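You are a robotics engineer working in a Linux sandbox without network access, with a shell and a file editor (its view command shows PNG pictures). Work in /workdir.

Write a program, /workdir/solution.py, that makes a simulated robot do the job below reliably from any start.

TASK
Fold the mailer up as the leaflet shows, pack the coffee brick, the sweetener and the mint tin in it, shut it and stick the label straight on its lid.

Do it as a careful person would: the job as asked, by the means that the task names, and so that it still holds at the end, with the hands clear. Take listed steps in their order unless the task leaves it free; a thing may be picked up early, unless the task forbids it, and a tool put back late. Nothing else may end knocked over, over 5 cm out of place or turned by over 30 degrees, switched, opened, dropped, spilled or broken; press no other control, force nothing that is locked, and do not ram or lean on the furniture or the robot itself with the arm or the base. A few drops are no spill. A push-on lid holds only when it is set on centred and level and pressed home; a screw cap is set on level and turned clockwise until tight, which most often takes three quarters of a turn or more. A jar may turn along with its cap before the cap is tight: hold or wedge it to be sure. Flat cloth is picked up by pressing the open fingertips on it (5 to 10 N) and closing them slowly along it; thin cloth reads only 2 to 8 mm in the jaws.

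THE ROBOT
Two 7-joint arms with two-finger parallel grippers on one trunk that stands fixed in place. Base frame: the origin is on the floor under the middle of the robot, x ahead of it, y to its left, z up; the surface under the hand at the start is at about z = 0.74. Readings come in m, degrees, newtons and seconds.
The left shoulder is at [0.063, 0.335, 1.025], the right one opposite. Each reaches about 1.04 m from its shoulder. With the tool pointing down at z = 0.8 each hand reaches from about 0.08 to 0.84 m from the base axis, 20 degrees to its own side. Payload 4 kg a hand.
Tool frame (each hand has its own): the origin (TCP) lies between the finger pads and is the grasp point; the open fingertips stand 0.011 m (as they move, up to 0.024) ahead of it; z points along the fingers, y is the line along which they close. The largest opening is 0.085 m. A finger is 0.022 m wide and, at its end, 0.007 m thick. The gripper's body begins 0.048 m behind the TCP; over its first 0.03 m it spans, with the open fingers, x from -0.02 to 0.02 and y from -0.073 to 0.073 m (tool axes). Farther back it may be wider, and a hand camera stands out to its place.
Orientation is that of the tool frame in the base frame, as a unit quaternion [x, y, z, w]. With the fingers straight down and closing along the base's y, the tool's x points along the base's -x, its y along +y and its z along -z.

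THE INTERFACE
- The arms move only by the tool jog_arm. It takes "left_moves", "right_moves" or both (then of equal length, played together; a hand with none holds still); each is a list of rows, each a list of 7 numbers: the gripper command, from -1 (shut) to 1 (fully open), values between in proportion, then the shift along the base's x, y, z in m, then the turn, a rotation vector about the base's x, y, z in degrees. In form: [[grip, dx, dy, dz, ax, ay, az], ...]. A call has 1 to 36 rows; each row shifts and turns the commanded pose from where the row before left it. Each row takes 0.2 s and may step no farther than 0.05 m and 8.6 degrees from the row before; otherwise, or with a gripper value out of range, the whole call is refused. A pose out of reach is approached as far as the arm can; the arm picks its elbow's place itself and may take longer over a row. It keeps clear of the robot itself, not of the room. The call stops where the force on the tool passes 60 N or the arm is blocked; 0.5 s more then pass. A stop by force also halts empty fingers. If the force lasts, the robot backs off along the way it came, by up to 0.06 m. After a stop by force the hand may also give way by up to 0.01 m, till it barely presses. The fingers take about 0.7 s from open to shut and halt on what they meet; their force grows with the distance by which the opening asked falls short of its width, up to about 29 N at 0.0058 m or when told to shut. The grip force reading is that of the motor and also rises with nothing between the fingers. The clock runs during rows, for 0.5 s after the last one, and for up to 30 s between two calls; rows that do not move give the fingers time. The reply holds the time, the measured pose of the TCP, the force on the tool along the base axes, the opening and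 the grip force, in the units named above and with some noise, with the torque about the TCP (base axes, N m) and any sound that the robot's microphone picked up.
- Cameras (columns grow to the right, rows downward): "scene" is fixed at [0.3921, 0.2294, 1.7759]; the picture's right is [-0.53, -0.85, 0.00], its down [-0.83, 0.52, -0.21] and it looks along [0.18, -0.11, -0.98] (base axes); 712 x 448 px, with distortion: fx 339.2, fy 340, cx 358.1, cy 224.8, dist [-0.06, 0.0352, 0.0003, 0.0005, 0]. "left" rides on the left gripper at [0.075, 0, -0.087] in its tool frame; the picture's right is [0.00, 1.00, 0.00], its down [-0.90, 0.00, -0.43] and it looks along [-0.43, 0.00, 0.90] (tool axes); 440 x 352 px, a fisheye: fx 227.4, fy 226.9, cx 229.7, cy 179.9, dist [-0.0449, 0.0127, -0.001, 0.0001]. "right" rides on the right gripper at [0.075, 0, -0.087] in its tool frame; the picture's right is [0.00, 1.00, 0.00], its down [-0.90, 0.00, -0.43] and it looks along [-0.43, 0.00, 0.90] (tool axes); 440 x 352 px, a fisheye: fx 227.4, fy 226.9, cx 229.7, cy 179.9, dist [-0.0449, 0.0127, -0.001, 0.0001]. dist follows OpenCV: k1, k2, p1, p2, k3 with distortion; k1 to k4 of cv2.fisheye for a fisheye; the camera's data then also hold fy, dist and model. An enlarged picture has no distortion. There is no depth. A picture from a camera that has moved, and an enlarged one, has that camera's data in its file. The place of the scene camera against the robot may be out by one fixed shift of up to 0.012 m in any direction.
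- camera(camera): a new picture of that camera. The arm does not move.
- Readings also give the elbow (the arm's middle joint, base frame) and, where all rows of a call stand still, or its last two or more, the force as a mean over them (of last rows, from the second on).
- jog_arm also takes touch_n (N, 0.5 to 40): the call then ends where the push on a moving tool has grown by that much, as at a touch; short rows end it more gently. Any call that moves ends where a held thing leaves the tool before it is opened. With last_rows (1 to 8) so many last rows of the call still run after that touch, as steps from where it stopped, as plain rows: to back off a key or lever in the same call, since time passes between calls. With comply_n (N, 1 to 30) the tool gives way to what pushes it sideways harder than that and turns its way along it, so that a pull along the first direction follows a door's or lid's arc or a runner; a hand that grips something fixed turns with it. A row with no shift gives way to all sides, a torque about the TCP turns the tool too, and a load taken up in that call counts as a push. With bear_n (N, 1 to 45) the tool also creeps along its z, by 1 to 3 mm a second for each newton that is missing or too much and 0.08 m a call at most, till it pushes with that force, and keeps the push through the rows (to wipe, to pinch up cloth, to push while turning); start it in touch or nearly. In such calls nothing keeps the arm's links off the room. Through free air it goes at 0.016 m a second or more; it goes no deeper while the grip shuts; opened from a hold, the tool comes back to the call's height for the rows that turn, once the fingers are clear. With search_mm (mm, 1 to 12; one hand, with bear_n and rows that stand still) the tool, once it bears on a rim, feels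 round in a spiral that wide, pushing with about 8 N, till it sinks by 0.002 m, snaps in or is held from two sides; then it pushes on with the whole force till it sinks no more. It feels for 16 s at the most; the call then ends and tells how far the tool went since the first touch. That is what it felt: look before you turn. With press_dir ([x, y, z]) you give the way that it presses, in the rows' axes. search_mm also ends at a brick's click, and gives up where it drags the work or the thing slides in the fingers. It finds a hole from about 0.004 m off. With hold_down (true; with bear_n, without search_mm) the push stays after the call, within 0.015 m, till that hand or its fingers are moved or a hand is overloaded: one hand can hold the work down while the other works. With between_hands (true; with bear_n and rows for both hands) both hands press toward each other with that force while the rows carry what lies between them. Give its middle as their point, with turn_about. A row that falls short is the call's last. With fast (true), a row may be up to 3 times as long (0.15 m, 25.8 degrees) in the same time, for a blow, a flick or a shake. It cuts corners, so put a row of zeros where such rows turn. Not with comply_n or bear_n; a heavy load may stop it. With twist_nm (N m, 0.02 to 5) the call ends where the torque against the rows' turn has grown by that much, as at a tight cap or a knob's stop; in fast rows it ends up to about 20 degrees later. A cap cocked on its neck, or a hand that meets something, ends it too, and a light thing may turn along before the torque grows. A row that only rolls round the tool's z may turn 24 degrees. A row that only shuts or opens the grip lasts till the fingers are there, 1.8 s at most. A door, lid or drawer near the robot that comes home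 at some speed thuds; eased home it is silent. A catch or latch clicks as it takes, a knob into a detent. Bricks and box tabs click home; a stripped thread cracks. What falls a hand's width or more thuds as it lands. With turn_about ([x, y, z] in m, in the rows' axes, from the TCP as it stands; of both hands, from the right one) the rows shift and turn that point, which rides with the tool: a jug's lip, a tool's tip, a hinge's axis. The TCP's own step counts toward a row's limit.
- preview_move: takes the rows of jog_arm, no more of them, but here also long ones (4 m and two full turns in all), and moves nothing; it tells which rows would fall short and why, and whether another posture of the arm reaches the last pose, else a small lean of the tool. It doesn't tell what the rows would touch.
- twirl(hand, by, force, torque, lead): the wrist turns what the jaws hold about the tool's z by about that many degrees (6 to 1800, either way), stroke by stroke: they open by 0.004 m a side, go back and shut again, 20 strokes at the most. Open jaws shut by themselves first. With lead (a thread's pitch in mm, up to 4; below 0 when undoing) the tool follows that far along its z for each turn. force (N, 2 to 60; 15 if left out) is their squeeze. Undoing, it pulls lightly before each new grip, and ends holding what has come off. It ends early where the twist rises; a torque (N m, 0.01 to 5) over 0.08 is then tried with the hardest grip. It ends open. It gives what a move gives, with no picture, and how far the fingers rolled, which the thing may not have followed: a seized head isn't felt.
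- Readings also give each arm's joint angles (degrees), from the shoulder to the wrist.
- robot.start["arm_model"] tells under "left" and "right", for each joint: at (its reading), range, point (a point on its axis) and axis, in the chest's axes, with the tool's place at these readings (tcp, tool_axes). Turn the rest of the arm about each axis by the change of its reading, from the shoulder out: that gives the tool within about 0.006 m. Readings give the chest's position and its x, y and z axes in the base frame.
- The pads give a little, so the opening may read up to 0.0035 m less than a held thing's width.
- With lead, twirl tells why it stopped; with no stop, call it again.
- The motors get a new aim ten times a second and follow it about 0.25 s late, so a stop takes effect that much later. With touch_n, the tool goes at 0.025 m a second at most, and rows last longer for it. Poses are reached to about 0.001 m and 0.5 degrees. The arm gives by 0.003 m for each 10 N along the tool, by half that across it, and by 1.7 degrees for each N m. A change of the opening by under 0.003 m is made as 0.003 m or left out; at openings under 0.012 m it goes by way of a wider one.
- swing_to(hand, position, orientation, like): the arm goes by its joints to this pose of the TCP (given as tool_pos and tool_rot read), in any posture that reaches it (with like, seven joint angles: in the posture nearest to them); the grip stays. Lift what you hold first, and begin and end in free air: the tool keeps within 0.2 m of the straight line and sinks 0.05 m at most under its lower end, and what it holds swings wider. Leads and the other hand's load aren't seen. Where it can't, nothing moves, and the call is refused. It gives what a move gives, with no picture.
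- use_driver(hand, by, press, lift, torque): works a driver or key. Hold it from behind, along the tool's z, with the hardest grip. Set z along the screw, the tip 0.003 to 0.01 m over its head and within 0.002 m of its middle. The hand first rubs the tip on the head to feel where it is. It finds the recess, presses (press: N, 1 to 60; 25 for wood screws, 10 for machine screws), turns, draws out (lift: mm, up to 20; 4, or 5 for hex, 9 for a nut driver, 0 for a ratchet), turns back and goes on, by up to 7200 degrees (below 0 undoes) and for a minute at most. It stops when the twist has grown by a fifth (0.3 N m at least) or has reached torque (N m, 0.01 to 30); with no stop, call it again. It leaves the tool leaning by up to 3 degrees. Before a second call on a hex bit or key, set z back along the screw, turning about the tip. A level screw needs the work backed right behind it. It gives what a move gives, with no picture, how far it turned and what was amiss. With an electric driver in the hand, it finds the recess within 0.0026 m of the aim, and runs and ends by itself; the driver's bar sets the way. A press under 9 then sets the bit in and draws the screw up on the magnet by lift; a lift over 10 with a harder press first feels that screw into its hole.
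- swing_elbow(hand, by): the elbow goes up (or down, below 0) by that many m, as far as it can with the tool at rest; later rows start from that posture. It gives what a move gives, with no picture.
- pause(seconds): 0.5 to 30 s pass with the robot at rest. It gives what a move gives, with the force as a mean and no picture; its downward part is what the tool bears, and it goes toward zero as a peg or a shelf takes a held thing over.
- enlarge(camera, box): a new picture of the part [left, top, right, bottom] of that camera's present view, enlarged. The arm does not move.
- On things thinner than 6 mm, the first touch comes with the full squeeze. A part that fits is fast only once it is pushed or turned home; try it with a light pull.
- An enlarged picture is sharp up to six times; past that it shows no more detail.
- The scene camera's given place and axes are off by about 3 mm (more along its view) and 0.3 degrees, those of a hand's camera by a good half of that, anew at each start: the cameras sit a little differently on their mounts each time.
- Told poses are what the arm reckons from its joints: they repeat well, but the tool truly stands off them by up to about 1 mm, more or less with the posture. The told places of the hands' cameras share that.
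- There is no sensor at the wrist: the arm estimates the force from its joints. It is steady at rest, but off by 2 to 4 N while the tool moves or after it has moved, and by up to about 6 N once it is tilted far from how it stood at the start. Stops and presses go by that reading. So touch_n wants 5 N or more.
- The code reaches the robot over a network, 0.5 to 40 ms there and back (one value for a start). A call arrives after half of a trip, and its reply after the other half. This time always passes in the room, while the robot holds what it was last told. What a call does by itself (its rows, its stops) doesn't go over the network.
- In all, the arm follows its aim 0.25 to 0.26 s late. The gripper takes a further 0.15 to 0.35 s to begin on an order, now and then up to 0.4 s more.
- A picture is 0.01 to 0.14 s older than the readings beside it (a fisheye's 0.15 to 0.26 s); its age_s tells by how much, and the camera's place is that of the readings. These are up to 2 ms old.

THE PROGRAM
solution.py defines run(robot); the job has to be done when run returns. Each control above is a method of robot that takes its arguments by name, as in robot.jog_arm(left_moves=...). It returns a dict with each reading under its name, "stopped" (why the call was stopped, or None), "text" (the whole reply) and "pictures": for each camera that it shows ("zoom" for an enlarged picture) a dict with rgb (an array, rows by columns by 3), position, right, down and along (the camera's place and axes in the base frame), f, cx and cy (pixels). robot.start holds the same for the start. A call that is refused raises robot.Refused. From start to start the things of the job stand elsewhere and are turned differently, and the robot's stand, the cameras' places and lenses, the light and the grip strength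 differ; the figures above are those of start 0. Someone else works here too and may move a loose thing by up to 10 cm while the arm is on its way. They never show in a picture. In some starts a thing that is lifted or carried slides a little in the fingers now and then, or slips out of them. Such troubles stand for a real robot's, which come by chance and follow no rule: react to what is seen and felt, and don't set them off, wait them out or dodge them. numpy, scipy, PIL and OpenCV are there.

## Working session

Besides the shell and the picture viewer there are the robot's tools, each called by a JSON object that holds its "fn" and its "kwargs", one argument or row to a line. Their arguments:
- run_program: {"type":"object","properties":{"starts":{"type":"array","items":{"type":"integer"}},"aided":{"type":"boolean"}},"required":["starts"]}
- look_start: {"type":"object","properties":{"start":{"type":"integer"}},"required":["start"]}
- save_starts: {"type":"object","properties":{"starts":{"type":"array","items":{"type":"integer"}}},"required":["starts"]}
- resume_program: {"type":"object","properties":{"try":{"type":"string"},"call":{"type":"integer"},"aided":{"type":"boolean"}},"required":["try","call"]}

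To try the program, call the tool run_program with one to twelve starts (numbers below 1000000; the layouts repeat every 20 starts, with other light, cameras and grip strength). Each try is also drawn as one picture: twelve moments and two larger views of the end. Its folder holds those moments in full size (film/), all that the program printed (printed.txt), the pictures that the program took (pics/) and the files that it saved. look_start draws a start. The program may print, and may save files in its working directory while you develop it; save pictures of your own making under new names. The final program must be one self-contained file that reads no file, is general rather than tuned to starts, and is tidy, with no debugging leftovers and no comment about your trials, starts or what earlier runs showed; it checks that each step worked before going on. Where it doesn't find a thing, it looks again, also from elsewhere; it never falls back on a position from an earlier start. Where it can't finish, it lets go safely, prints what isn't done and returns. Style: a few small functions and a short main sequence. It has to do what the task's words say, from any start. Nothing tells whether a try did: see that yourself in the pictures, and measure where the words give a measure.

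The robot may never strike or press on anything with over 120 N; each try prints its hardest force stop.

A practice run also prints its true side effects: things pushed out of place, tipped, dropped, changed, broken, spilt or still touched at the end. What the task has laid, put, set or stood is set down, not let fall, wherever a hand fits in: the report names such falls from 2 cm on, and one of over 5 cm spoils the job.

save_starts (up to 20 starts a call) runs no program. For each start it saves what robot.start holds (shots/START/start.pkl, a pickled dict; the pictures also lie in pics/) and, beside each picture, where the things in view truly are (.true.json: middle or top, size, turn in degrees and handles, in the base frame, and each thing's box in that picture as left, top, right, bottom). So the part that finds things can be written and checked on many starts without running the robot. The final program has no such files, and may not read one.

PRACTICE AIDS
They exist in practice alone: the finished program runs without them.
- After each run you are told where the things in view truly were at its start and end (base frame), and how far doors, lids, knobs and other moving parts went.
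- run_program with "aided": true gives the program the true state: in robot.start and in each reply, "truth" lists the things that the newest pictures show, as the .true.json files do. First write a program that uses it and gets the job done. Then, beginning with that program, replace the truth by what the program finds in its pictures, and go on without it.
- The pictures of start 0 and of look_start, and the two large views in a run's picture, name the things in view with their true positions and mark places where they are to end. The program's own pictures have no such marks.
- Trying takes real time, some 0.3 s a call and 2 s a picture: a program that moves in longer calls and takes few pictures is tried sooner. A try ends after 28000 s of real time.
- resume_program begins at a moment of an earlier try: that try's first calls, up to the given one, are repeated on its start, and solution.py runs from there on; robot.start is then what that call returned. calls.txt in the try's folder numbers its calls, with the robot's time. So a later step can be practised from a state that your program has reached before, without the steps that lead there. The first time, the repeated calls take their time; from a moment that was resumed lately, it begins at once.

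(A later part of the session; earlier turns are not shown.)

```bash
cd /workdir && sed -n '420,830p' src/d_steps.py
```

```text
    straddle(50, 110, -12, 50, 50, speed=150)
    for place in ((50, 70, -12, 50, 50), (50, 55, -9, 50, 50), (70, 55, -2, 50, 50), (87, 55, -2, 45, 50),
                  (87, 55, -2, 30, 50), (87, 55, -2, 15, 50), (87, 50, -2, 5, 50), (87, 38, -2, 0, 46),
                  (88, 28, -2, 0, 36), (90, 22, -2, 0, 24)):
        straddle(*place)
    hand.wait(2).to((97, 0, 20), gap=16, speed=30, wait=4).to((99.5, 0, 20), gap=11, speed=30, wait=5)
    hand.to((99.5, 0, 5), speed=20, wait=3).grip(0, wait=3)
    job.clicks = 0
    job.go()
    for gap in (0, 13, 0, 0, 16, 0):
        if job.clicks < 2:
            hand.grip(gap, wait=11)
            job.bear(hand, 44, DOWN)
    hand.to((100, 0, 25), gap=30, speed=40, wait=2)
    job.go()
    hand.sync()
    hand.to((100, -20, 150))
    if job.clicks:
        job.walls.add(hand)
        job.edges = np.vstack([FRONT_WALL] + [side_edges(job, each) for each in job.hands])
    return job.clicks > 0


# ---------------------------------------------------------------- packing

LENGTHWISE = (((0, 0.4, -1), AHEAD), ((0, 0.15, -1), -AHEAD))
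PACKING = {  # where the left hand lowers a good, the x that it slides it to, and the tool's facings
    "coffee brick": ((34, 2), 34, LENGTHWISE),
    "sweetener": ((-32, 2), -11, LENGTHWISE),
    "mint tin": ((-65, -4), -47, (UPRIGHT, ((-0.4, 0, -1), -OUT))),
}


def choose_grip(job, name):
    """The tool's axes for picking a good up, and its facing for setting it down in the box."""
    hand, good, options = job.left, job.goods[name], []
    length, width, _ = GOODS[name]
    spins = np.arange(0, 360, 15) if length == width else good.yaw - job.box.yaw + np.array([90, -90])
    others = [each.origin for each in job.goods.values() if each is not good]
    for rank, facing in enumerate(PACKING[name][2]):
        for spin in spins:
            axes = turn(Z * spin) @ job.box.axes @ tool(*(hand.mirror * way for way in facing))
            poses = [pose_of(good.origin + z * Z, axes) for z in (7, 130)]
            reaches = np.array([np.linalg.norm(hand.wrist(pose)) for pose in poses])
            cost = 5 * np.sum(np.maximum(0, np.maximum(300 - reaches, reaches - 680)))
            cost += 10 * max(0, abs(hand.roll(poses[0])) - 145) + abs(wrap(spin)) / 5 + 40 * rank
            for finger, other in itertools.product((-42, 42), others):
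                cost += 3 * max(0, 60 - np.linalg.norm(good.origin + finger * axes[:, 1] - other))
            options.append((cost, axes, facing))
    return min(options, key=lambda option: option[0])[1:]


def locate_good(job, name):
    """Search for a good, from other places too."""
    places = [(380, 380, 270), (620, 230, 250), (480, 80, 300)]
    while name not in find_goods(job, job.picture("scene"), job.picture("left")):
        if not places:
            raise Blocked(f"the {name} does not show")
        place = places.pop(0)
        job.left.rise(place[2]).reach(place, tool(DOWN, Y), speed=FAST)
        job.stand()


def hover_over(job, name):
    """Bring the open hand over a good and find it from there; None if it does not show."""
    span = np.arange(-130, 131, 10)
    for _ in range(TRIES):
        axes, _ = choose_grip(job, name)
        last = job.goods[name]
        job.left.reach(last.origin + 130 * Z, axes, 80, FAST)
        job.stand()
        good = find_good([job.picture("left")], name, grid(last.x + span, last.y + span))
        if good is None:
            return None
        job.goods[name] = good
        if np.linalg.norm(good.origin - last.origin) < 25:
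            return choose_grip(job, name)
    return None


def pick(job, name):
    """Take a good by its long sides; the facing to set it down with, or None if it is not held."""
    hand, grip = job.left, hover_over(job, name)
    if grip is None:
        return None
    axes, facing = grip
    spot = job.goods[name].origin
    hand.reach(spot + 60 * Z, axes).reach(spot + 7 * Z, axes, speed=120).grip(0).rise(48, 100)
    job.go()
    if 15 < hand.opening < GOODS[name][1] + 8:
        return facing
    hand.reach(spot + 8 * Z, axes, speed=60).grip(85)
    return None


def put_back(job, name):
    """Set a good that is still in the hand down where it was taken from."""
    hand, spot = job.left, job.goods[name].origin
    if hand.gap == 0 and hand.opening > 15:
        axes, _ = choose_grip(job, name)
        hand.rise(110).reach(spot + 110 * Z, axes).reach(spot + 8 * Z, axes, speed=80).grip(85)
        job.go()


def bring(job, name, facing):
    """Carry the held good low over the table and just over the wall; False if it is lost."""
    hand, ((x, y), _, _) = job.left, PACKING[name]
    hand.to((265, 0, 48), facing)
    job.go()
    if hand.opening > 15:
        hand.path([(200, -10, 52), (160, -20, 98), (x, y - 25, 98), (x, y, 72), (x, y, 52)], FAST)
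        job.go()
    return hand.opening > 15


def set_down(job, name, facing):
    """Set the held good down in its place, on whatever lies there if need be."""
    hand, ((x, y), slid, _) = job.left, PACKING[name]
    free = hand.force[2]
    hand.to((x, y, 45), facing, speed=80).to((x, y, 25), speed=80)
    job.go()
    if hand.force[2] < free + 8:
        hand.to((x, y, 10), speed=80).to((slid, y, 10), speed=50).to((slid, y, 9), wait=1)
        job.go()
    held = hand.opening > 15
    hand.grip(hand.opening + 6, wait=1).rise(80).to((hand.where[0], y - 35, 130))
    job.go()
    return held


def in_box(job, point):
    x, y, _ = job.box.from_base(point)
    return abs(x) < 95 and abs(y) < 66


def reseat(job, name):
    """Lay a good that has fallen into the box in its place, if the fingers fit round it."""
    hand, spot = job.left, job.goods[name].origin
    axes, facing = choose_grip(job, name)
    if not all(in_box(job, spot + finger * axes[:, 1]) for finger in (-40, 40)):
        return
    hand.reach(spot + (-25, 0, 130), axes, GOODS[name][1] + 14).reach(spot + 80 * Z, axes)
    job.go()
    hand.reach(spot + 9 * Z, axes)
    with contextlib.suppress(Blocked):
        job.go(touch_n=10)
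    hand.grip(0).rise(45, 100)
    job.go()
    if hand.opening > 15:
        set_down(job, name, facing)


def pack(job, name):
    """Put a good in the box, beside those that are in."""
    job.right.park()
    job.left.release().rise(130).to((280, -40, 150), UPRIGHT, 80, FAST)
    job.look()
    locate_good(job, name)
    if in_box(job, job.goods[name].origin):
        reseat(job, name)
    else:
        try:
            facing = pick(job, name)
            if not (facing and bring(job, name, facing) and set_down(job, name, facing)):
                return False
        except Blocked:
            put_back(job, name)
            raise
    job.packed[name] = job.goods.pop(name)
    return True


# ---------------------------------------------------------------- shutting

HINGE = np.array([66.5, 70.1])  # y and z of the lid's crease
LID_LENGTH, LID_TOP, LID_MIDDLE = 129.6, 71.3, 1.7


def fold_flap(job):
    """Bend the tuck flap down in front of the upright lid with one finger of the open hand."""
    hand = job.left

    def finger(*places):
        return [(0, y + 30, z - 6) for y, z in places]

    hand.rise(130).to((230, 0, 290), UPRIGHT, 60, FAST)
    hold(job, job.right, *ON_WALL)
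    hand.path([(200, 120, 290)] + finger((85, 290)), FAST).path(finger((80, 246)))
    hand.path(finger((58, 244), (42, 238), (28, 222), (20, 200), (20, 178), (24, 166)), 60, wait=3)
    hand.path(finger((18, 185), (18, 215), (18, 270)), 100).to((230, 0, 270), speed=FAST)
    job.look()
    return True


def fold_wing(job, hand):
    """Bend a lid wing right over onto the lid, so that it springs back square."""
    def push(*angles, speed):
        for angle in angles:
            heading, offset = (np.interp(angle, (0, 60, 160), ends) for ends in ((0, 10, 50), (8, 6, 4)))
            point = (92.5 + 48 * cos(angle) + offset * sin(angle),
                     66.5 - 48 * sin(angle) + offset * cos(angle), 130)
            hand.to(point, ((-cos(heading), sin(heading), -0.75), Z), speed=speed)

    hand.release().to((240, 0, 200), speed=FAST).to((240, 40, 200), ((-1, 0, -0.75), Z), 0)
    hold(job, job.other(hand), *ON_WALL)
    hand.path([(190, 100, 165), (143, 95, 130)])
    push(0, 20, 45, 70, 90, 120, 145, 165, 184, speed=80)
    hand.wait(3)
    push(160, 140, 115, 90, 75, speed=100)
    hand.to((220, -20, 190))
    job.look()
    return job.sees_past(*[(hand.side * 138, 66.5, z) for z in (125, 145, 165)])


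def lid_axes(angle):
    """The lid's way from its crease, and its outward normal, in y and z; shut is at angle 0."""
    return np.array([-cos(angle), sin(angle)]), np.array([sin(angle), cos(angle)])


def shut_lid(job):
    """Lower the lid with one finger while the other tucks the flap in behind the front wall."""
    hand = job.right

    def move(middle, across, gap, speed):
        along = np.array([across[1], -across[0]])
        hand.to((0, *(middle + 12.5 * along)), ((0, *along), OUT), gap, speed, wait=1)

    def lower(angle, radius, tilt, speed):
        way, normal = lid_axes(angle)
        across = np.array([cos(tilt), sin(tilt)])
        move(HINGE + radius * way + 1.2 * normal - 42 * across, across, 84, speed)

    def tuck(angle, flap, radius=48):
        way, normal = lid_axes(angle)
        down = 180 - angle + flap
        front = (HINGE + LID_LENGTH * way + radius * np.array([cos(down), sin(down)])
                 + 1.2 * np.array([sin(down), -cos(down)]))
        local = front - HINGE - 1.2 * normal
        back = HINGE + (local @ way - np.sqrt(82 ** 2 - (local @ normal) ** 2)) * way + 1.2 * normal
        move((front + back) / 2, unit(back - front), 82, 40)

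    hand.to((230, 0, 270), speed=FAST).to((230, 0, 270), UPRIGHT, 84)
    hold(job, job.left, *ON_WALL)
    hand.to((0, 42, 270), speed=FAST).to((0, 42, 200))
    for place in ((88, 122, 0), (78, 120, -3), (70, 118, -10), (60, 112, -18)):
        lower(*place, speed=60)
    for place in ((50, 55), (46, 70), (40, 90), (34, 104), (30, 109), (26, 109), (22, 107, 38)):
        tuck(*place)
    for angle, tilt in ((18, 0), (12, -4), (6, -7), (0, -10), (-4, -10), (-8, -10)):
        lower(angle, 56, tilt, 40)
    hand.wait(2).to((0, -35, 115))
    job.go()
    hand.rise(140).to((230, -20, 200), UPRIGHT, speed=FAST)
    job.left.release().rise(140).to((190, -20, 170), ((-1, 0, -1), OUT), speed=FAST)
    job.edges = np.vstack([job.edges, BACK_WALL])
    job.look()
    lid, over = (job.pictures[1].sample("card", job.box.to_base(grid((x,), (-45, -30, -15), z)))
                 for x, z in ((40, LID_TOP), (92, LID_TOP + 14)))
    return np.median(over) < 0.7 * np.median(lid)


# ---------------------------------------------------------------- labelling

SIDEWAYS = (-30, 60, 0, 105, -85, 75, -135)  # the right arm's joints with the fingers near level
PEEL = -15.8  # the y at which the label leaves the feeder; its front third stands free


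def label_grip(frame, out, over, slope, y=PEEL, z=LABEL_TOP):
    """Tip and axes of the right hand at the label's front corner, when that is bent up by a slope."""
    inward, normal = np.array([0, cos(slope), -sin(slope)]), np.array([0, sin(slope), cos(slope)])
    axes = tool(cos(55) * inward - sin(55) * X, -cos(55) * X - sin(55) * inward)
    return frame.to_base((28, y, z) - out * inward + over * normal), frame.axes @ axes


def find_label(job, *cameras):
    """Find the label on its feeder anew; False if it does not lie where it was last seen."""
    job.stand()
    pictures = [job.close_up(job.label.to_base(LABEL_TOP * Z), 130)] + list(map(job.picture, cameras))
    label, support = fit_edges(pictures, "light", LABEL, job.label)
    if support > SURE:
        job.label = label
        return True
    job.withdraw()
    locate_label(job, job.picture("scene"), job.picture("right"))
    return False


def take_label(job):
    """Pinch the label's free corner and peel it off the feeder."""
    hand = job.right
    if not find_label(job, "right"):
        return False
    tip, axes = label_grip(job.label, 50, 3, 35)
    hand.grip(52, wait=0).swing(tip + 60 * Z, axes, SIDEWAYS)
    if not find_label(job, "right"):
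        return False
    hand.reach(*label_grip(job.label, 50, 3, 35), speed=90).reach(*label_grip(job.label, 16, 3, 35), speed=80)
    job.go()
    free = hand.force[2]
    hand.grip(0, wait=0)
    for out, over in ((19, 6), (22, 12)):
        hand.reach(*label_grip(job.label, out, over, 35), speed=30)
    job.go()
    if not 0.15 < hand.opening < 3 or hand.force[2] < free - 10:
        hand.reach(*label_grip(job.label, 16, 3, 35), speed=30).grip(52)
        hand.reach(*label_grip(job.label, 50, 3, 35), speed=60).rise(180)
        return False
    hand.reach(*label_grip(job.label, 16, 0, 40, -10, 170), wait=2)
    job.go()
    return hand.opening > 0.15


def lay_label(job):
    """Let the label's far edge touch the lid, unroll the rest, and let go while it is pinned."""
    left, right = job.hands
    trail = 63.3  # the label's length behind the pinched third

    def grip(height, out=16, over=0):
        y = LID_MIDDLE + PEEL + trail - np.sqrt(trail ** 2 - min(height, 50) ** 2)
        return label_grip(job.box, out, over, 40, y, LID_TOP + height)

    left.to((150, 30, 170), ((-0.55, 0, -1), OUT), 0, FAST)
    right.swing(*grip(110), SIDEWAYS)
    job.look()
    if right.opening < 0.15:
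        raise Unfinished("the label has slipped out of the fingers")
    right.reach(*grip(70))
    for height in (50, 42, 35, 25, 15, 7):
        right.reach(*grip(height), speed=60)
    job.go()
    left.path([(35, 29, 120), (25, 29, 84)]).to((25, 29, 71), speed=40, wait=2)
    job.go()
    right.reach(*grip(7, 16, 3), gap=12, wait=3).reach(*grip(7, 50, 3), speed=40)
    right.reach(*grip(45, 45), speed=100).reach(*grip(130))
    job.go()
    left.rise(100)
    return True


def press_label(job):
    """Press the label on, row by row, and see that it lies straight."""
    hand = job.left
    job.right.park()
    hand.to((25, 29, 100), UPRIGHT)
    job.go()
    for gap, depth, xs in ((0, 6, (0, 32, -32)), (57, 10.5, (-32, 0, 32))):
        hand.to((xs[0], LID_MIDDLE, LID_TOP + 14), gap=gap, wait=3)
        for x in xs:
            hand.path([(x, LID_MIDDLE, LID_TOP + 10), (x, LID_MIDDLE, LID_TOP + 2)], 100)
            hand.to((x, LID_MIDDLE, LID_TOP - depth), speed=40, wait=2).rise(LID_TOP + 10, 60)
    hand.park()
    job.look()
    edges = outline(LABEL_EDGES, low=LID_TOP, high=LID_TOP)
    label, support = fit_edges(job.pictures, "light", edges, job.box)
    if support < SURE or abs(label.yaw - job.box.yaw) > 5:
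        raise Unfinished("the label does not show straight on the lid")
    return True


# ---------------------------------------------------------------- the job

def attempt(job, placing, step, *arguments):
    """Do a step until its check holds; before each new try, look afresh and place the mailer again."""
    trouble = None
    for _ in range(2 * TRIES if step in (slide_blank, pack) else TRIES):
        try:
            if trouble:
                job.withdraw()
                job.look()
                if placing[0] is not step:
                    attempt(job, placing, *placing)
            if step(job, *arguments):
                return
            trouble = "its check failed"
        except Blocked as blocked:
            trouble = str(blocked)
    raise Unfinished(trouble)


def plan(job):
    """The steps in the leaflet's order, each after the one that places the mailer for it."""
    stages = [[(survey,)], [(slide_blank,), (crease_front_wall,)],
              [(place_for_flap,), (crease_flap,), (raise_lid,), (crease_back_wall,)]]
    for hand in (job.right, job.left):
        stages.append([(step, hand) for step in (place_for_side, fold_ears, square_walls,
                                                 crease_inner_wall, raise_outer_wall, roll_inner_wall)])
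    stages += [[(pack, name)] for name in PACKING]
    stages.append([(place_for_lid,), (fold_flap,), (fold_wing, job.left), (fold_wing, job.right)])
    stages += [[(step,)] for step in (shut_lid, place_for_label, take_label, lay_label, press_label)]
    return [(stage[0], *step) for stage in stages for step in stage]


def give_up(job, steps, trouble):
    """Say what is left, take the hands away and open them."""
    print(f"Not done: {', '.join(step[1].__name__ for step in steps)} ({trouble})")
    with contextlib.suppress(Blocked):
        job.withdraw()
        for hand in job.hands:
            hand.grip(85)
        job.go()


def run(robot):
    job = Job(robot)
    steps = plan(job)
    try:
        while steps:
            attempt(job, *steps[0])
            steps.pop(0)
    except (Unfinished, Blocked) as trouble:
        give_up(job, steps, trouble)
```

```bash
cd /workdir && cat src/z_debug.py && cat build.sh sm.sh lg.sh dev/sub.py && ls runs | tail -30
```

```text
# ================================================================ DEBUG LAYER
import pickle, os, traceback
from PIL import Image
np.set_printoptions(precision=1, suppress=True, linewidth=200)
LOG = open('log.txt', 'w')
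def log(*a): LOG.write(' '.join(map(str, a)) + '\n'); LOG.flush()
S = dict(n=0, T={}, now={}, looks=0)
def f0(v): return ','.join('%.0f' % e for e in v)
def ab(n): return 'lid' if n == 'mailer lid' else ''.join(w[0] for w in n.split()[1:])
def note(r):
    t = r.get('truth')
    if t and r.get('pictures'):
        for x in (t if isinstance(t, list) else t['things']):
            o = S['T'].get(x['name'])
            if o and x['name'] in ('coffee brick', 'sweetener', 'mint tin', 'label feeder') and np.linalg.norm(np.subtract(o['centre'], x['centre'])) > 0.015:
                log('   MOVED', x['name'], f0(np.multiply(o['centre'], 1000)), '->', f0(np.multiply(x['centre'], 1000)), x['yaw'], x['tilt'])
            S['T'][x['name']] = x; S['now'][x['name']] = x
def terr(f, name, m=360):
    t = S['T'].get(name)
    if t is None or f is None: return '%s: %s' % (name, f and f0((f.x, f.y, f.yaw)))
    return 'err %.1f,%.1f,%.1f' % (f.x - t['centre'][0] * 1000, f.y - t['centre'][1] * 1000, (f.yaw - t['yaw'] + m / 2) % m - m / 2)
def angles(): return ' '.join('%s=%.0f' % (ab(n), t['now']) for n, t in sorted(S['now'].items()) if 'now' in t and n.startswith('mailer') and abs(t['now']) > 2.5)
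def hs(job, hands=None):
    return ' | '.join('%s %s e%s F%s o%.1f j%s' % (h.name[0], f0(h.where), f0((h.pose[:3] - h.aim[:3]) @ job.box.axes * h.mirror), f0(h.force), h.opening, f0(h.reading('joint angles'))) for h in hands or job.hands)
_call = Job.call
def call(job, control, **a):
    S['n'] += 1
    r = _call(job, control, **a); note(r)
    for l in r['text'].split('\n'):
        if 'out of reach' in l or 'heard' in l: log('   TEXT #%d' % S['n'], l.replace('out of reach, approached as far as the arm can', 'SHORT').replace(' (1 is at the shoulder)', '')[:230])
    if r.get('stopped'): log('   STOP #%d' % S['n'], r['stopped'][:110])
    if control == 'swing_to': log('   swing #%d t=%.0f' % (S['n'], r['clock']), f0(r[a['hand'] + '_joint angles']))
    return r
Job.call = call
_go = Job.go
def go(job, **o):
    hands = [h for h in job.hands if h.queue]
    _go(job, **o)
    if hands: log('    . #%d t=%.0f' % (S['n'], job.readings['clock']), hs(job, hands))
Job.go = go
_fit = fit_edges
def fit_edges(*a, **k):
    f, q = _fit(*a, **k); S['q'] = q; return f, q
_look = Job.look
def look(job, *a):
    S['now'] = {}
    try: return _look(job, *a)
    finally:
        S['looks'] += 1
        log('  look%d #%d t=%.0f' % (S['looks'], S['n'], job.readings['clock']), f0((job.box.x, job.box.y, job.box.yaw)), terr(job.box, 'mailer'), 'q=%.2f' % S['q'], angles())
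        pickle.dump(dict(pics=[p.data for p in job.pictures], corr=[(c.x, c.y, c.yaw, c.scale) for c in job.correction], box=(job.box.x, job.box.y, job.box.yaw), edges=job.edges, T=S['T'], arms=[h.forearm() for h in job.hands]), open('look%02d.pkl' % S['looks'], 'wb'))
Job.look = look
_sees = Job.sees_past
def sees(job, *pts):
    r = _sees(job, *pts); log('  sees', r, *[' '.join('%.1f' % v for v in p.sample('card', job.box.to_base(pts))) + ' |' for p in job.pictures]); return r
Job.sees_past = sees
_cal = calibrate
def calibrate(job):
    _cal(job); a, b = job.correction; log('  calib', job.calibrated, f0((a.x - b.x, a.y - b.y)), '%.2f %.4f' % (a.yaw - b.yaw, a.scale), terr(job.box, 'mailer'))
_fg = find_good
def find_good(p, name, area):
    f = _fg(p, name, area); log('  good', name, f and f0((f.x, f.y)), terr(f, name, 180)); return f
_fl = find_label
def find_label(job, *c):
    r = _fl(job, *c); log('  label', r, terr(job.label, 'label'), 'q=%.2f' % S['q']); return r
FR = lambda f: f and (f.x, f.y, f.yaw, f.scale)
UF = lambda t: t and Frame(*t)
def save(job, k):
    pickle.dump(dict(n=S['n'], scene=job.scene.data, corr=list(map(FR, job.correction)), box=FR(job.box), label=FR(job.label), goods={k: FR(v) for k, v in job.goods.items()}, packed=list(job.packed), edges=job.edges, near=job.near, far=job.far, cal=job.calibrated, walls=[h.name for h in job.walls],
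                     hands=[(h.gap, h.holds, h.queue, h.aim) for h in job.hands], T=S['T']), open('state%02d.pkl' % k, 'wb'))
def load(robot, path):
    d = pickle.load(open(path, 'rb'))
    robot.start['pictures'] = dict(scene=d['scene'])
    job = Job(robot)
    job.correction = tuple(map(UF, d['corr'])); job.box = UF(d['box']); job.label = UF(d['label']); job.goods = {k: UF(v) for k, v in d['goods'].items()}
    job.packed = dict.fromkeys(d.get('packed', ()))
    job.edges, job.near, job.far, job.calibrated = d['edges'], d['near'], d['far'], d['cal']; job.walls = {h for h in job.hands if h.name in d['walls']}
    for h, v in zip(job.hands, d['hands']): h.gap, h.holds, h.queue, h.aim = v
    S['n'], S['T'] = d['n'], d['T']
    return job
def run(robot):
    job = load(robot, RESUME % FIRST) if RESUME else Job(robot)
    if not RESUME: note(robot.start)
    try:
        for k, (placing, step, *args) in enumerate(plan(job)):
            if k < FIRST: continue
            if k > LAST: break
            save(job, k); S['k'] = k
            attempt(job, placing, step, *args)
            if step is survey: log('  near %.0f far %.0f label' % (job.near, job.far), terr(job.label, 'label'))
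        EXTRA(job)
        log('END t=%.0f' % job.readings['clock'])
    except (Unfinished, Blocked) as e: log('UNFINISHED', e)
    except Exception: log(traceback.format_exc())
    save(job, 99)
def logged(step):
    def inner(job, *a):
        log('== %d %s %s #%d t=%.0f' % (S['k'], step.__name__, ' '.join(getattr(x, 'name', str(x)) for x in a), S['n'], job.readings['clock']))
        S['tries'] = S.get('tries', 0) + 1 if S.get('last') == S['k'] else 1; S['last'] = S['k']
        if S['tries'] > DEBUG_TRIES + 2 * (step.__name__ in ('slide_blank', 'pack')): raise Unfinished('debug tries')
        try: r = step(job, *a)
        except Blocked as e: log('  BLOCKED', str(e)[:150], hs(job)); raise
        if not r: log('  FAILED')
        return r
    inner.__name__ = step.__name__
    return inner
for _n in 'survey slide_blank crease_front_wall place_for_flap crease_flap raise_lid crease_back_wall place_for_side fold_ears square_walls crease_inner_wall raise_outer_wall roll_inner_wall pack place_for_lid fold_flap fold_wing shut_lid place_for_label take_label lay_label press_label'.split(): globals()[_n] = logged(globals()[_n])
def EXTRA(job): pass
RESUME, FIRST, LAST, DEBUG_TRIES = None, 0, 99, 3
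#!/bin/bash
# build.sh            -> clean program;  build.sh 'python lines' -> with debug layer
cd /workdir; cat src/a_base.py src/b_vision.py src/c_arms.py src/d_steps.py > solution.py
if [ $# -gt 0 ]; then cat src/z_debug.py >> solution.py; printf '%s\n' "$@" >> solution.py; fi
python3 -m py_compile solution.py && wc -l solution.py
#!/bin/bash
for d in runs/$1_start*; do echo "#### $d"; awk '/^==/{s=$2" "$3" "$4} /FAILED|BLOCKED|UNFIN|END|Trace|Error|SHORT|limit|blocked/{print s" :: "$0}' $d/log.txt | cut -c1-170; done
#!/bin/bash
grep -v '^    \. \|sees True\|  good ' runs/$1/log.txt | cut -c1-${2:-170}
def sub(path, pairs):
    s=open('/workdir/src/'+path).read()
    for a,b in pairs:
        if isinstance(a,tuple):
            i=s.index(a[0]); j=s.index(a[1],i); s=s[:i]+b+s[j:]
        else:
            assert s.count(a)==1,(a,s.count(a)); s=s.replace(a,b)
    open('/workdir/src/'+path,'w').write(s)
085_start33
085_start38
085_start57
086_start23
086_start42
086_start58
086_start77
087_start58
088_start20
088_start21
088_start26
088_start27
088_start30
088_start31
088_start32
088_start34
090_start58
091_start58
092_start24
092_start35
092_start36
092_start40
092_start41
092_start45
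092_start46
092_start47
092_start49
092_start50
092_start51
092_start54
```

```bash
cd /workdir && for r in 36 41 46 24; do echo "### $r"; awk '/^== 25/{p=1} /^== 27/{p=0} p' runs/092_start$r/log.txt | grep -v "SHORT: row 1$" | cut -c1-200 | head -24; done
```

```text
### 36
== 25 fold_wing right #256 t=525
   STOP #257 stopped in row 4 (right hand): the held thing left the tool; the commanded pose is now the measured one
    . #258 t=534 l 132,-16,142 e1,-1,0 F1,1,-1 o60.3 j21,33,33,106,-56,66,-48 | r 240,41,200 e0,1,-0 F0,1,-1 o0.0 j-51,63,-72,89,6,57,86
  look29 #263 t=538 509,32,-90 err -0.9,-1.5,0.3 q=2.07 bw=89 fw=90 lbe=90 lfe=90 liw=100 llw=89 low=90 lwt=80 tf=66
    . #264 t=540 l 103,-16,68 e1,-1,0 F-1,1,1 o60.3 j18,40,22,109,-62,54,-43
    . #265 t=542 l 101,-16,66 e-1,1,19 F2,-2,35 o64.1 j16,40,21,109,-63,54,-41
    . #266 t=543 l 101,-16,66 e2,3,18 F6,-2,33 o64.4 j17,40,21,110,-63,54,-41
    . #268 t=554 r 219,-19,189 e-1,1,-1 F2,0,-0 o0.0 j-4,30,19,118,-70,70,145
  look30 #271 t=554 509,30,-90 err -0.9,-2.0,-0.3 q=1.50 bw=88 fw=90 liw=100 llw=89 low=90 lwt=80 rlw=89 rwt=89 tf=66
  sees True 0.1 0.1 0.1 | 1.1 1.1 0.3 | 0.0 0.0 0.0 |
== 26 shut_lid  #271 t=554
    . #272 t=560 r 230,0,269 e-0,0,-1 F-0,0,0 o84.4 j50,29,56,82,-24,82,-85
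    . #275 t=576 r 0,-35,114 e0,0,-1 F-0,-0,0 o84.4 j51,49,29,68,-27,78,-111
   STOP #276 stopped in row 4 (left hand): the held thing left the tool; the commanded pose is now the measured one
    . #277 t=579 l 191,-19,170 e1,1,0 F-1,1,-0 o61.2 j-0,35,23,104,-56,77,-37 | r 231,-20,200 e1,-0,0 F-1,1,-1 o84.4 j41,25,36,94,-16,66,-92
  look31 #280 t=579 507,30,-91 err -1.3,0.3,0.3 q=1.52 liw=100 llw=89 low=90 lwt=80 lid=46 rfe=90 riw=90 rlw=89 row=90 rwt=89 tf=58
  FAILED
    . #281 t=582 l 190,-19,290 e0,-0,0 F-2,1,0 o70.5 j1,24,25,94,-50,88,-53
    . #282 t=584 r 231,-17,291 e0,-1,1 F-0,-0,-2 o84.4 j42,21,37,83,-12,80,-95
    . #283 t=586 l 348,-111,271 e-0,-0,1 F-0,1,1 o70.5 j18,6,30,103,-4,72,-77
   swing #284 t=590 -30,8,-24,102,3,72,-85
    . #285 t=592 r 412,-103,270 e0,-1,0 F-1,0,1 o84.4 j29,6,42,104,-5,72,-76
   swing #286 t=597 -31,8,-26,102,4,72,-85
  look32 #289 t=597 506,30,-91 err -1.6,0.1,0.4 q=0.93 liw=100 llw=89 low=90 lwt=80 tf=58
### 41
== 25 fold_wing right #237 t=519
   STOP #238 stopped in row 4 (right hand): the held thing left the tool; the commanded pose is now the measured one
    . #239 t=528 l 131,-15,142 e-0,0,0 F-0,-1,-2 o60.5 j22,33,34,106,-56,66,-49 | r 240,40,200 e-0,0,-0 F-1,0,0 o0.0 j-51,67,-77,88,13,59,79
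  look27 #244 t=532 511,33,-90 err 0.2,0.7,0.5 q=2.57 bw=89 fw=90 lbe=90 lfe=90 liw=87 llw=89 low=90 lwt=92 rwt=90 tf=67
    . #245 t=534 l 102,-16,68 e1,-1,-0 F-1,-2,-2 o60.5 j18,40,23,109,-62,55,-43
    . #246 t=535 l 101,-15,65 e-1,2,18 F1,-4,30 o62.4 j17,41,22,109,-64,55,-40
    . #247 t=536 l 101,-16,65 e3,3,18 F6,-5,33 o62.8 j17,40,22,110,-64,54,-40
    . #249 t=547 r 218,-21,190 e-2,-1,-0 F-2,-2,-1 o0.0 j-9,29,11,118,-69,66,143
  look28 #252 t=547 511,32,-90 err -0.2,-0.4,-0.1 q=2.29 bw=88 fw=90 liw=87 llw=89 low=90 lwt=92 rlw=89 rwt=90 tf=67
  sees True 0.1 0.1 0.1 | 1.1 1.0 0.2 | -0.0 -0.0 0.0 |
== 26 shut_lid  #252 t=547
    . #253 t=554 r 229,-1,270 e-1,-1,-0 F-0,-2,-1 o84.0 j45,27,45,81,-19,80,-90
   STOP #255 stopped in row 36 (right hand): the held thing left the tool; the commanded pose is now the measured one
    . #256 t=571 r -1,-36,116 e-1,-1,1 F-2,-2,1 o84.8 j52,49,30,68,-28,79,-111
   STOP #257 stopped in row 4 (left hand): the held thing left the tool; the commanded pose is now the measured one
    . #258 t=574 l 190,-20,171 e-0,-0,1 F-1,-2,-2 o60.1 j-1,35,24,104,-56,78,-37 | r 230,-20,200 e0,0,-0 F-3,-0,2 o84.4 j42,26,37,94,-17,66,-91
  look29 #262 t=575 508,27,-92 err -0.1,1.0,0.7 q=1.48 liw=88 llw=89 low=90 lwt=92 lid=35 riw=90 rlw=89 row=90 rwt=89 tf=67
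  FAILED
    . #263 t=578 l 194,-24,290 e0,0,-0 F-0,-2,-4 o69.9 j1,25,25,94,-50,89,-53
    . #264 t=580 r 226,-8,290 e-0,0,0 F-0,-2,0 o84.4 j35,20,27,82,-9,80,-98
    . #265 t=582 l 348,-122,270 e-1,-0,0 F0,-0,1 o69.9 j18,6,30,103,-4,72,-77
   swing #266 t=586 -31,8,-26,102,3,72,-85
    . #267 t=587 r 411,-92,269 e-0,-0,-1 F0,0,0 o84.4 j21,6,34,103,-4,72,-76
   swing #268 t=592 -32,8,-27,102,4,72,-86
### 46
== 25 fold_wing right #241 t=544
   STOP #242 stopped in row 4 (right hand): the held thing left the tool; the commanded pose is now the measured one
    . #243 t=553 l 132,-15,142 e0,0,0 F-0,-3,4 o60.3 j22,33,34,106,-56,66,-48 | r 240,41,200 e-0,1,0 F-3,1,-0 o0.0 j-52,66,-76,88,11,58,81
  look27 #248 t=557 510,32,-90 err -0.1,-0.7,0.1 q=2.54 bw=89 fw=90 lbe=90 lfe=90 liw=87 llw=89 low=90 lwt=92 rwt=88 tf=66
    . #249 t=559 l 101,-15,68 e-0,0,0 F1,-2,5 o60.3 j18,40,23,109,-62,55,-43
    . #250 t=561 l 102,-14,64 e-0,3,17 F3,-5,36 o62.9 j17,41,22,109,-64,55,-40
    . #251 t=562 l 102,-15,64 e3,4,18 F7,-5,37 o63.1 j17,40,22,110,-64,54,-40
    . #253 t=572 r 220,-20,190 e-0,0,-0 F-1,1,-0 o0.0 j-7,29,15,118,-70,67,144
  look28 #256 t=572 511,31,-90 err 0.9,-0.9,0.1 q=2.04 bw=88 fw=90 liw=87 llw=89 low=90 lwt=92 rlw=89 rwt=88 tf=66
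  sees True -0.0 -0.0 -0.0 | 1.1 1.1 0.2 | -0.0 -0.0 0.0 |
== 26 shut_lid  #256 t=572
    . #257 t=579 r 229,1,270 e-1,1,0 F-3,-0,0 o84.8 j48,28,51,81,-22,81,-86
   STOP #260 stopped in row 4 (right hand): the held thing left the tool; the commanded pose is now the measured one
    . #261 t=596 r -1,-35,115 e-1,-0,0 F-1,0,1 o84.8 j46,48,19,67,-20,76,-116
   STOP #262 stopped in row 5 (left hand): the held thing left the tool; the commanded pose is now the measured one
    . #263 t=600 l 190,-20,171 e0,0,1 F-0,-3,3 o60.1 j-0,35,24,104,-56,77,-37 | r 230,-20,200 e-0,-0,0 F-1,-0,-0 o84.4 j34,24,25,93,-11,65,-96
  look29 #266 t=600 505,26,-92 err -0.8,-0.2,0.1 q=1.16 liw=87 llw=89 low=90 lwt=92 lid=35 riw=92 rlw=89 row=90 rwt=88 tf=67
  FAILED
    . #267 t=604 l 195,-21,290 e0,-0,0 F-0,-4,4 o70.0 j1,24,25,94,-50,88,-53
    . #268 t=606 r 225,-8,291 e0,-1,1 F-3,2,-0 o84.4 j34,20,26,82,-9,80,-98
    . #269 t=608 l 351,-118,270 e0,-1,0 F-2,-1,-2 o70.0 j18,6,30,103,-4,71,-77
   swing #270 t=611 -32,8,-27,102,4,71,-86
    . #271 t=613 r 409,-93,271 e-0,-1,1 F-3,1,2 o84.4 j20,6,32,103,-4,72,-77
   swing #272 t=616 -29,8,-23,102,3,72,-85
### 24
== 25 fold_wing right #323 t=696
   STOP #324 stopped in row 4 (right hand): the held thing left the tool; the commanded pose is now the measured one
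    . #325 t=705 l 131,-16,142 e-0,-1,0 F1,4,-0 o60.3 j27,35,42,106,-59,70,-46 | r 240,39,201 e-0,-1,1 F0,2,1 o0.0 j-48,59,-64,87,-3,58,93
  look35 #330 t=709 510,32,-89 err -0.3,0.6,0.7 q=2.54 bw=89 fw=90 lbe=90 lfe=90 liw=87 llw=89 low=90 lwt=92 tf=64
    . #331 t=711 l 102,-15,68 e1,-0,-0 F-0,1,-2 o60.3 j16,39,19,109,-61,53,-44
    . #332 t=713 l 103,-15,64 e0,2,17 F4,-1,33 o62.1 j15,40,19,110,-62,52,-42
    . #333 t=714 l 103,-16,64 e3,3,16 F7,-1,30 o62.1 j15,40,19,110,-62,52,-42
    . #335 t=724 r 219,-20,190 e-1,0,-0 F-0,2,-0 o0.0 j-8,29,14,117,-69,67,143
  look36 #338 t=724 510,30,-90 err -0.0,-0.2,0.3 q=1.96 bw=88 fw=90 liw=87 llw=89 low=90 lwt=92 rlw=89 rwt=86 tf=64
  sees True 0.0 0.1 0.1 | 1.0 0.2 0.3 | 0.1 0.0 0.1 |
== 26 shut_lid  #338 t=724
    . #339 t=731 r 229,0,271 e-1,0,1 F0,1,-1 o84.4 j47,28,50,81,-22,81,-86
    . #342 t=746 r -1,-36,115 e-1,-1,-0 F-0,2,-2 o84.7 j46,48,17,68,-18,76,-116
   STOP #343 stopped in row 4 (left hand): the held thing left the tool; the commanded pose is now the measured one
    . #344 t=749 l 190,-20,170 e0,0,0 F-2,2,-0 o60.3 j-2,34,21,104,-55,76,-38 | r 230,-21,200 e-0,-1,0 F0,-0,-1 o84.7 j33,24,23,93,-10,65,-97
  look37 #347 t=749 509,29,-90 err -1.2,0.1,-0.1 q=1.73 liw=87 llw=89 low=90 lwt=92 lid=91 rfe=90 riw=94 rlw=89 row=90 rwt=86
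```

```bash
cd /workdir && for r in 54 51; do echo "### $r"; grep -n "==" runs/092_start$r/log.txt | tr '\n' ' ' | cut -c1-900; echo; done; awk '/^== 9/{p=1} p' runs/092_start54/log.txt | cut -c1-190 | head -50
```

```text
### 54
1:== 0 survey  #0 t=0 8:== 1 slide_blank  #5 t=9 17:== 2 crease_front_wall  #16 t=27 32:== 3 place_for_flap  #34 t=60 37:== 4 crease_flap  #40 t=74 53:== 5 raise_lid  #58 t=102 64:== 6 crease_back_wall  #72 t=130 69:== 7 place_for_side right #78 t=146 77:== 8 fold_ears right #85 t=160 87:== 9 square_walls right #98 t=190 89:== 10 crease_inner_wall right #100 t=204 104:== 10 place_for_side right #116 t=236 109:== 10 crease_inner_wall right #118 t=239 121:== 10 place_for_side right #133 t=258 

### 51
1:== 0 survey  #0 t=0 8:== 1 slide_blank  #5 t=9 17:== 2 crease_front_wall  #16 t=29 33:== 3 place_for_flap  #35 t=65 35:== 4 crease_flap  #36 t=70 50:== 5 raise_lid  #53 t=97 61:== 6 crease_back_wall  #67 t=126 66:== 7 place_for_side right #73 t=143 74:== 8 fold_ears right #80 t=156 84:== 9 square_walls right #93 t=187 86:== 10 crease_inner_wall right #95 t=200 93:== 11 raise_outer_wall right #102 t=215 99:== 12 roll_inner_wall right #109 t=229 105:== 13 place_for_side left #114 t=249 117:== 14 fold_ears left #125 t=282 128:== 15 square_walls left #139 t=315 130:== 16 crease_inner_wall left #141 t=328 137:== 17 raise_outer_wall left #148 t=342 143:== 18 roll_inner_wall left #155 t=356 154:== 18 place_for_side left #167 t=394 162:== 18 roll_inner_wall left #174 t=405 174:== 19 pack coffee brick #187 t=434 192:== 20 pack sweetener #205 t=486 207:== 21 pack mint tin #220 t=514 223:== 22 pl

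== 9 square_walls right #98 t=190
    . #100 t=204 r 249,-19,180 e-1,1,-0 F-1,1,0 o0.0 j10,22,17,103,-26,61,-69
== 10 crease_inner_wall right #100 t=204
    . #101 t=206 r 263,-8,109 e-0,0,-1 F-0,1,1 o0.0 j24,29,23,106,-15,48,-84
    . #102 t=209 r 256,-7,1 e2,1,2 F6,0,9 o0.0 j21,41,18,110,-22,32,-79
    . #103 t=214 r 235,-8,45 e-1,0,-2 F2,1,-0 o0.0 j26,36,21,108,-19,39,-84
    . #104 t=219 r 236,-20,111 e1,-0,1 F1,1,-1 o0.0 j30,28,25,107,-15,48,-87
  look15 #107 t=219 492,-6,-90 err -3.3,-4.7,-1.9 q=0.00 bw=88 fw=88 lbe=-17 lfe=-28 rbe=83 rfe=89
  sees False 1.1 1.2 1.2 1.2 | 0.3 0.3 0.3 0.3 | 1.1 1.1 1.2 1.2 |
  FAILED
    . #108 t=222 r 235,-21,291 e-0,-1,1 F1,1,-0 o0.0 j33,16,28,87,-8,78,-94
    . #109 t=226 l 29,-10,291 e-1,-0,1 F-2,-1,0 o0.0 j3,22,-21,88,-24,61,-102
    . #110 t=229 l 384,-91,271 e-2,0,1 F-1,-1,1 o0.0 j-13,6,-5,102,0,72,-82
   swing #111 t=231 -29,8,-23,102,3,72,-85
    . #112 t=233 r 374,-93,271 e-0,-1,1 F1,1,0 o0.0 j21,6,33,103,-4,72,-77
   swing #113 t=236 -30,8,-25,102,3,71,-85
  look16 #116 t=236 492,-1,-88 err -1.7,-1.1,-0.1 q=2.00 lfe=-28 rfe=89
== 10 place_for_side right #116 t=236
  good coffee brick 690,208 err -1.5,-2.7,1.0
  good sweetener 600,308 err 2.5,-1.7,-2.0
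  good mint tin 790,165 err -0.5,-0.7,6.0
    . #118 t=239 r 376,-105,270 e1,-0,0 F1,1,-0 o0.0 j-31,8,-25,102,3,72,-85
== 10 crease_inner_wall right #118 t=239
    . #119 t=242 l 55,-4,115 e0,1,0 F-1,-1,1 o0.0 j-10,39,-37,105,-13,32,-99 | r 263,-8,110 e-0,-0,-0 F2,-1,1 o0.0 j-9,32,-25,102,16,50,-112
   TEXT #120 left hand SHORT: row 1
  look17 #124 t=243 492,-1,-88 err -1.7,-1.1,-0.1 q=0.00 bw=86 fw=88 lbe=-17 lfe=-28 tf=26
  BLOCKED the mailer does not show l 55,-4,115 e0,1,0 F-2,-0,0 o0.0 j-1,35,-22,106,-30,35,-84 | r 263,-8,110 e-0,-0,-0 F2,-1,0 o0.0 j-9,32,-25,102,16,50,-112
    . #125 t=247 l 55,-5,289 e-0,0,-1 F-1,0,1 o0.0 j2,20,-18,90,-26,62,-99
    . #126 t=249 r 263,-9,291 e0,-1,1 F0,-0,-0 o0.0 j-11,20,-28,83,9,79,-106
    . #127 t=252 l 383,-79,271 e-1,1,1 F-2,-1,0 o0.0 j-12,6,-4,102,1,72,-83
   swing #128 t=254 -31,8,-26,102,4,72,-86
    . #129 t=256 r 375,-104,271 e-1,1,1 F1,1,0 o0.0 j-29,7,-22,102,3,72,-84
   swing #130 t=258 -32,8,-27,102,3,71,-85
  look18 #133 t=258 492,-1,-88 err -1.9,-1.3,-0.1 q=2.00 lfe=-28 rfe=89
== 10 place_for_side right #133 t=258
UNFINISHED debug tries
```

```bash
cd /workdir && for d in runs/092_start*; do echo "### $d"; awk '/^== [0-9]+ crease_inner/{p=1;n=0} /^== [0-9]+ (raise_outer|place)/{p=0} p{n++; if(n>2&&n<=6)print}' $d/log.txt | grep -v "sees\|SHORT" | sed 's/ j[-0-9,]*//; s/    \. #[0-9]* t=[0-9]* //; s/look[0-9]* #[0-9]* t=[0-9]*//; s/ o0.0//' | cut -c1-150 | paste -sd' ' | sed 's/ [lr] 23[0-9],-[12][0-9],1[01][0-9] e[-0-9,]* F[-0-9,]*//g' | sed 's/ bw=[0-9]*//g; s/ fw=[0-9]*//g; s/ [lr][bf]e=[-0-9]*//g; s/ tf=[0-9]*//g; s/ lid=[-0-9]*//g'| cut -c1-330; done
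```

```text
### runs/092_start24
r 256,-7,0 e3,1,1 F5,0,5 r 241,-8,46 e4,0,-1 F6,0,1    466,53,-88 err -5.0,1.3,0.6 q=0.46 riw=72 rwt=3 l 256,-8,1 e3,0,2 F7,2,6 l 240,-8,46 e4,0,-1 F6,2,2    470,20,-90 err -0.5,0.9,0.0 q=0.86 liw=71 lwt=5 riw=93 row=90 rwt=86
### runs/092_start35
r 257,-7,1 e4,1,2 F3,-2,5 r 240,-8,47 e4,0,0 F8,-1,5 r 229,-21,110 e-6,-1,0 F-3,-2,1    503,60,-90 err 0.7,-1.1,-0.7 q=0.63 riw=74 l 256,-9,-0 e3,-1,1 F6,-1,3 l 241,-9,47 e4,-1,-0 F6,-2,2    501,-16,-91 err 0.1,-0.2,-0.1 q=0.79 liw=68 lwt=8 riw=88 row=90 rwt=92
### runs/092_start36
r 257,-8,0 e4,0,1 F8,-1,5 r 241,-9,47 e5,-1,-0 F8,-1,2    473,73,-88 err -0.1,0.5,0.3 q=0.68 riw=72 l 256,-8,1 e3,0,2 F6,-1,7 l 240,-8,46 e4,-0,-1 F9,1,4    471,-117,-91 err -0.4,0.1,0.5 q=0.82 liw=73 riw=89 row=90 rwt=90
### runs/092_start40
r 256,-8,1 e3,0,2 F7,-1,4 r 241,-8,47 e4,-0,-0 F7,-1,2    492,-28,-89 err -1.1,0.4,-0.2 q=0.54 riw=65 rwt=12 l 256,-7,1 e3,1,2 F6,1,9 l 241,-7,46 e4,1,-1 F7,-1,1    496,-28,-90 err 2.6,0.7,0.3 q=0.86 liw=70 lwt=6 riw=87 row=90 rwt=92
### runs/092_start41
r 258,-7,0 e5,1,1 F9,-2,6 r 243,-8,46 e7,-0,-1 F5,-3,4    477,39,-86 err 0.1,2.1,0.6 q=0.57 riw=73 l 257,-8,-0 e4,0,1 F5,-1,-0 l 239,-8,48 e3,0,1 F6,-1,2    471,37,-90 err 0.5,0.0,0.3 q=1.00 liw=69 lwt=7 riw=89 row=90 rwt=90
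### runs/092_start45
r 256,-8,-0 e3,-0,1 F5,-1,4 r 240,-9,46 e3,-1,-1 F7,-1,1    471,100,-90 err 0.6,2.2,0.3 q=0.57 riw=72 rwt=4 l 257,-7,1 e3,1,2 F6,1,5 l 240,-7,47 e3,1,-0 F6,1,3    472,2,-91 err -0.4,1.1,0.2 q=0.79 liw=73 riw=90 row=90 rwt=90
### runs/092_start46
r 257,-7,0 e4,1,1 F5,-0,5 r 237,-7,47 e1,1,-0 F6,-2,4 r 229,-20,110 e-6,0,-0 F-2,-2,-1    495,39,-88 err -0.7,1.4,0.1 q=0.57 riw=73 l 257,-7,0 e4,1,1 F4,-1,8 l 240,-8,47 e4,0,-0 F6,-2,4    497,13,-91 err 1.7,-1.6,0.2 q=0.86 liw=74 riw=91 row=90 rwt=88
### runs/092_start47
r 256,-8,0 e3,-0,1 F6,-2,9 r 241,-8,45 e5,-0,-2 F7,0,2    471,24,-90 err 0.8,-0.9,0.2 q=0.66 riw=72 rwt=3 l 258,-6,1 e4,2,2 F7,-1,8 l 241,-7,46 e5,1,-1 F7,-1,3    472,-16,-91 err 1.0,-1.8,-0.1 q=1.00 liw=74 riw=88 row=90 rwt=92
### runs/092_start49
r 257,-8,0 e4,-0,1 F5,-3,6 r 240,-8,47 e4,-0,0 F6,-1,5    502,-37,-90 err 0.7,1.4,-0.4 q=0.57 riw=73 rwt=3 l 255,-7,1 e2,1,2 F5,-1,5 l 239,-7,47 e2,1,-0 F6,-0,2    501,-121,-91 err 0.3,2.3,-0.3 q=0.96 liw=70 riw=91 row=90 rwt=88
### runs/092_start50
r 256,-8,0 e3,0,1 F5,-1,9 r 241,-8,46 e4,-0,-1 F7,0,5    471,43,-90 err 0.8,2.1,0.1 q=0.57 riw=72 l 256,-7,1 e3,1,2 F9,-0,9 l 241,-8,46 e4,0,-1 F7,-0,4    472,-81,-91 err 1.3,0.2,0.2 q=1.00 liw=72 riw=88 row=90 rwt=92
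### runs/092_start51
r 257,-6,1 e4,2,2 F6,-2,6 r 242,-6,46 e5,2,-1 F6,1,0    473,-52,-89 err 2.4,1.0,0.3 q=0.71 riw=70 rwt=6 l 258,-7,1 e4,1,2 F9,1,10 l 244,-7,45 e8,1,-2 F8,1,0    472,-109,-90 err 2.6,-0.3,-0.2 q=0.82 liw=11 lwt=66 riw=95 row=90 rwt=84
### runs/092_start54
r 256,-7,1 e2,1,2 F6,0,9 r 235,-8,45 e-1,0,-2 F2,1,-0    492,-6,-90 err -3.3,-4.7,-1.9 q=0.00    492,-1,-88 err -1.7,-1.1,-0.1 q=0.00   BLOCKED the mailer does not show l 55,-4,115 e0,1,0 F-2,-0,0 | r 263,-8,110 e-0,-0,-0 F2,-1,0 o0.0 j-9,32,-25,102,16,50,-112 l 55,-5,289 e-0,0,-1 F-1,0,1
```

```bash
cd /workdir && for d in runs/08[5-8]_start* runs/092_start*; do echo "${d#runs/} $(awk '/^== 25/{p=1} /^== 27/{p=0} p' $d/log.txt | grep -v "SHORT\|sees" | awk '/^== /{printf "[%s] ", $2} /\. #[0-9]* t=[0-9]* l 10[0-9],/{h=$5" "$7} /look/{ if(h!=""){printf "%s ", h; h=""}; for(i=1;i<=NF;i++) if($i ~ /^(err|lid=|llw=|rlw=|lwt=|tf=)/){ if($i=="err") printf "err%s ", $(i+1); else if ($i ~ /lid=/) printf "%s ", $i}} /FAILED/{printf "FAILED "}')" | cut -c1-250; done
```

```text
085_start22 
085_start33 [25] err1.2,-0.1,0.1 104,-16,63 F8,-3,32 err1.9,-0.2,-0.2 [26] err0.7,0.5,0.0 lid=91 
085_start38 
085_start57 
086_start23 
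086_start42 [25] err1.8,-2.2,0.4 103,-15,66 F6,-1,32 err0.2,-3.0,0.4 [26] err-0.9,-2.3,0.1 lid=91 
086_start58 [25] err-0.8,1.0,-0.5 102,-17,63 F7,-1,33 err0.9,0.3,0.2 [26] err-2.6,1.6,-0.5 lid=91 
086_start77 [25] err-0.7,-1.4,0.3 108,-15,61 F14,-4,40 err0.3,-0.7,1.1 [26] err-1.2,-0.7,0.7 lid=91 
087_start58 
088_start20 
088_start21 [25] err1.9,-0.0,0.0 105,-17,63 F5,-2,32 err1.9,-0.0,0.0 
088_start26 [25] err0.8,-1.2,0.5 103,-15,64 F7,-3,31 err0.8,-1.2,0.5 
088_start27 [25] err3.4,1.0,-0.1 106,-16,60 F5,-2,31 err3.4,1.0,-0.1 
088_start30 
088_start31 
088_start32 [25] err0.8,1.7,0.4 102,-15,64 F8,-0,34 err1.1,0.6,0.3 [26] err-0.4,2.0,0.4 lid=81 
088_start34 
092_start24 [25] err-0.3,0.6,0.7 103,-16,64 F7,-1,30 err-0.0,-0.2,0.3 [26] err-1.2,0.1,-0.1 lid=91 
092_start35 [25] err0.2,-3.0,-0.1 101,-16,65 F7,-2,32 err0.2,-4.1,-0.4 [26] err-1.7,-0.6,-0.4 lid=91 
092_start36 [25] err-0.9,-1.5,0.3 101,-16,66 F6,-2,33 err-0.9,-2.0,-0.3 [26] err-1.3,0.3,0.3 lid=46 FAILED err-1.6,0.1,0.4 [26] err-1.9,-0.1,-0.1 lid=46 102,-15,63 F6,-3,33 err-1.9,-1.3,0.1 lid=91 
092_start40 [25] err2.0,-0.0,0.2 104,-16,63 F9,-4,33 err1.2,-1.1,0.0 [26] err0.6,0.4,-0.0 lid=91 
092_start41 [25] err0.2,0.7,0.5 101,-16,65 F6,-5,33 err-0.2,-0.4,-0.1 [26] err-0.1,1.0,0.7 lid=35 FAILED err-0.7,0.8,0.2 [26] err-0.8,0.8,0.9 lid=35 100,-16,65 F6,-4,31 err-1.4,-0.2,-0.4 lid=91 
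092_start45 [25] err-0.0,-0.4,0.1 103,-16,65 F6,-2,31 err-0.1,-3.4,-0.3 [26] err-0.7,-0.0,-0.2 lid=91 
092_start46 [25] err-0.1,-0.7,0.1 102,-15,64 F7,-5,37 err0.9,-0.9,0.1 [26] err-0.8,-0.2,0.1 lid=35 FAILED err-1.2,-1.0,-0.3 [26] err-1.3,-0.4,0.0 lid=35 103,-15,64 F7,-4,35 err-0.6,-1.7,-0.2 lid=91 
092_start47 [25] err1.3,-0.2,-0.4 101,-16,66 F6,-3,33 err1.6,-0.4,-0.3 [26] err-0.0,-0.4,-0.2 lid=77 FAILED err0.6,0.6,-0.4 [26] err-0.2,-0.4,-0.1 lid=77 101,-15,64 F6,-3,33 err0.0,-0.6,0.2 lid=77 FAILED err0.1,0.5,0.3 [26] err0.1,-0.6,0.5 lid=77 100
092_start49 [25] err4.0,-2.5,0.1 101,-16,67 F8,-1,31 err2.8,-2.3,0.2 [26] err0.2,-3.1,-0.2 lid=89 
092_start50 [25] err0.7,-0.9,0.0 100,-15,66 F6,-2,37 err0.7,-0.5,0.1 [26] err0.2,-0.4,-0.0 lid=91 
092_start51 [25] err2.3,-0.3,0.5 105,-15,64 F10,-1,31 err2.1,-0.6,0.6 [26] err1.4,-0.1,0.6 lid=91 
092_start54 
```

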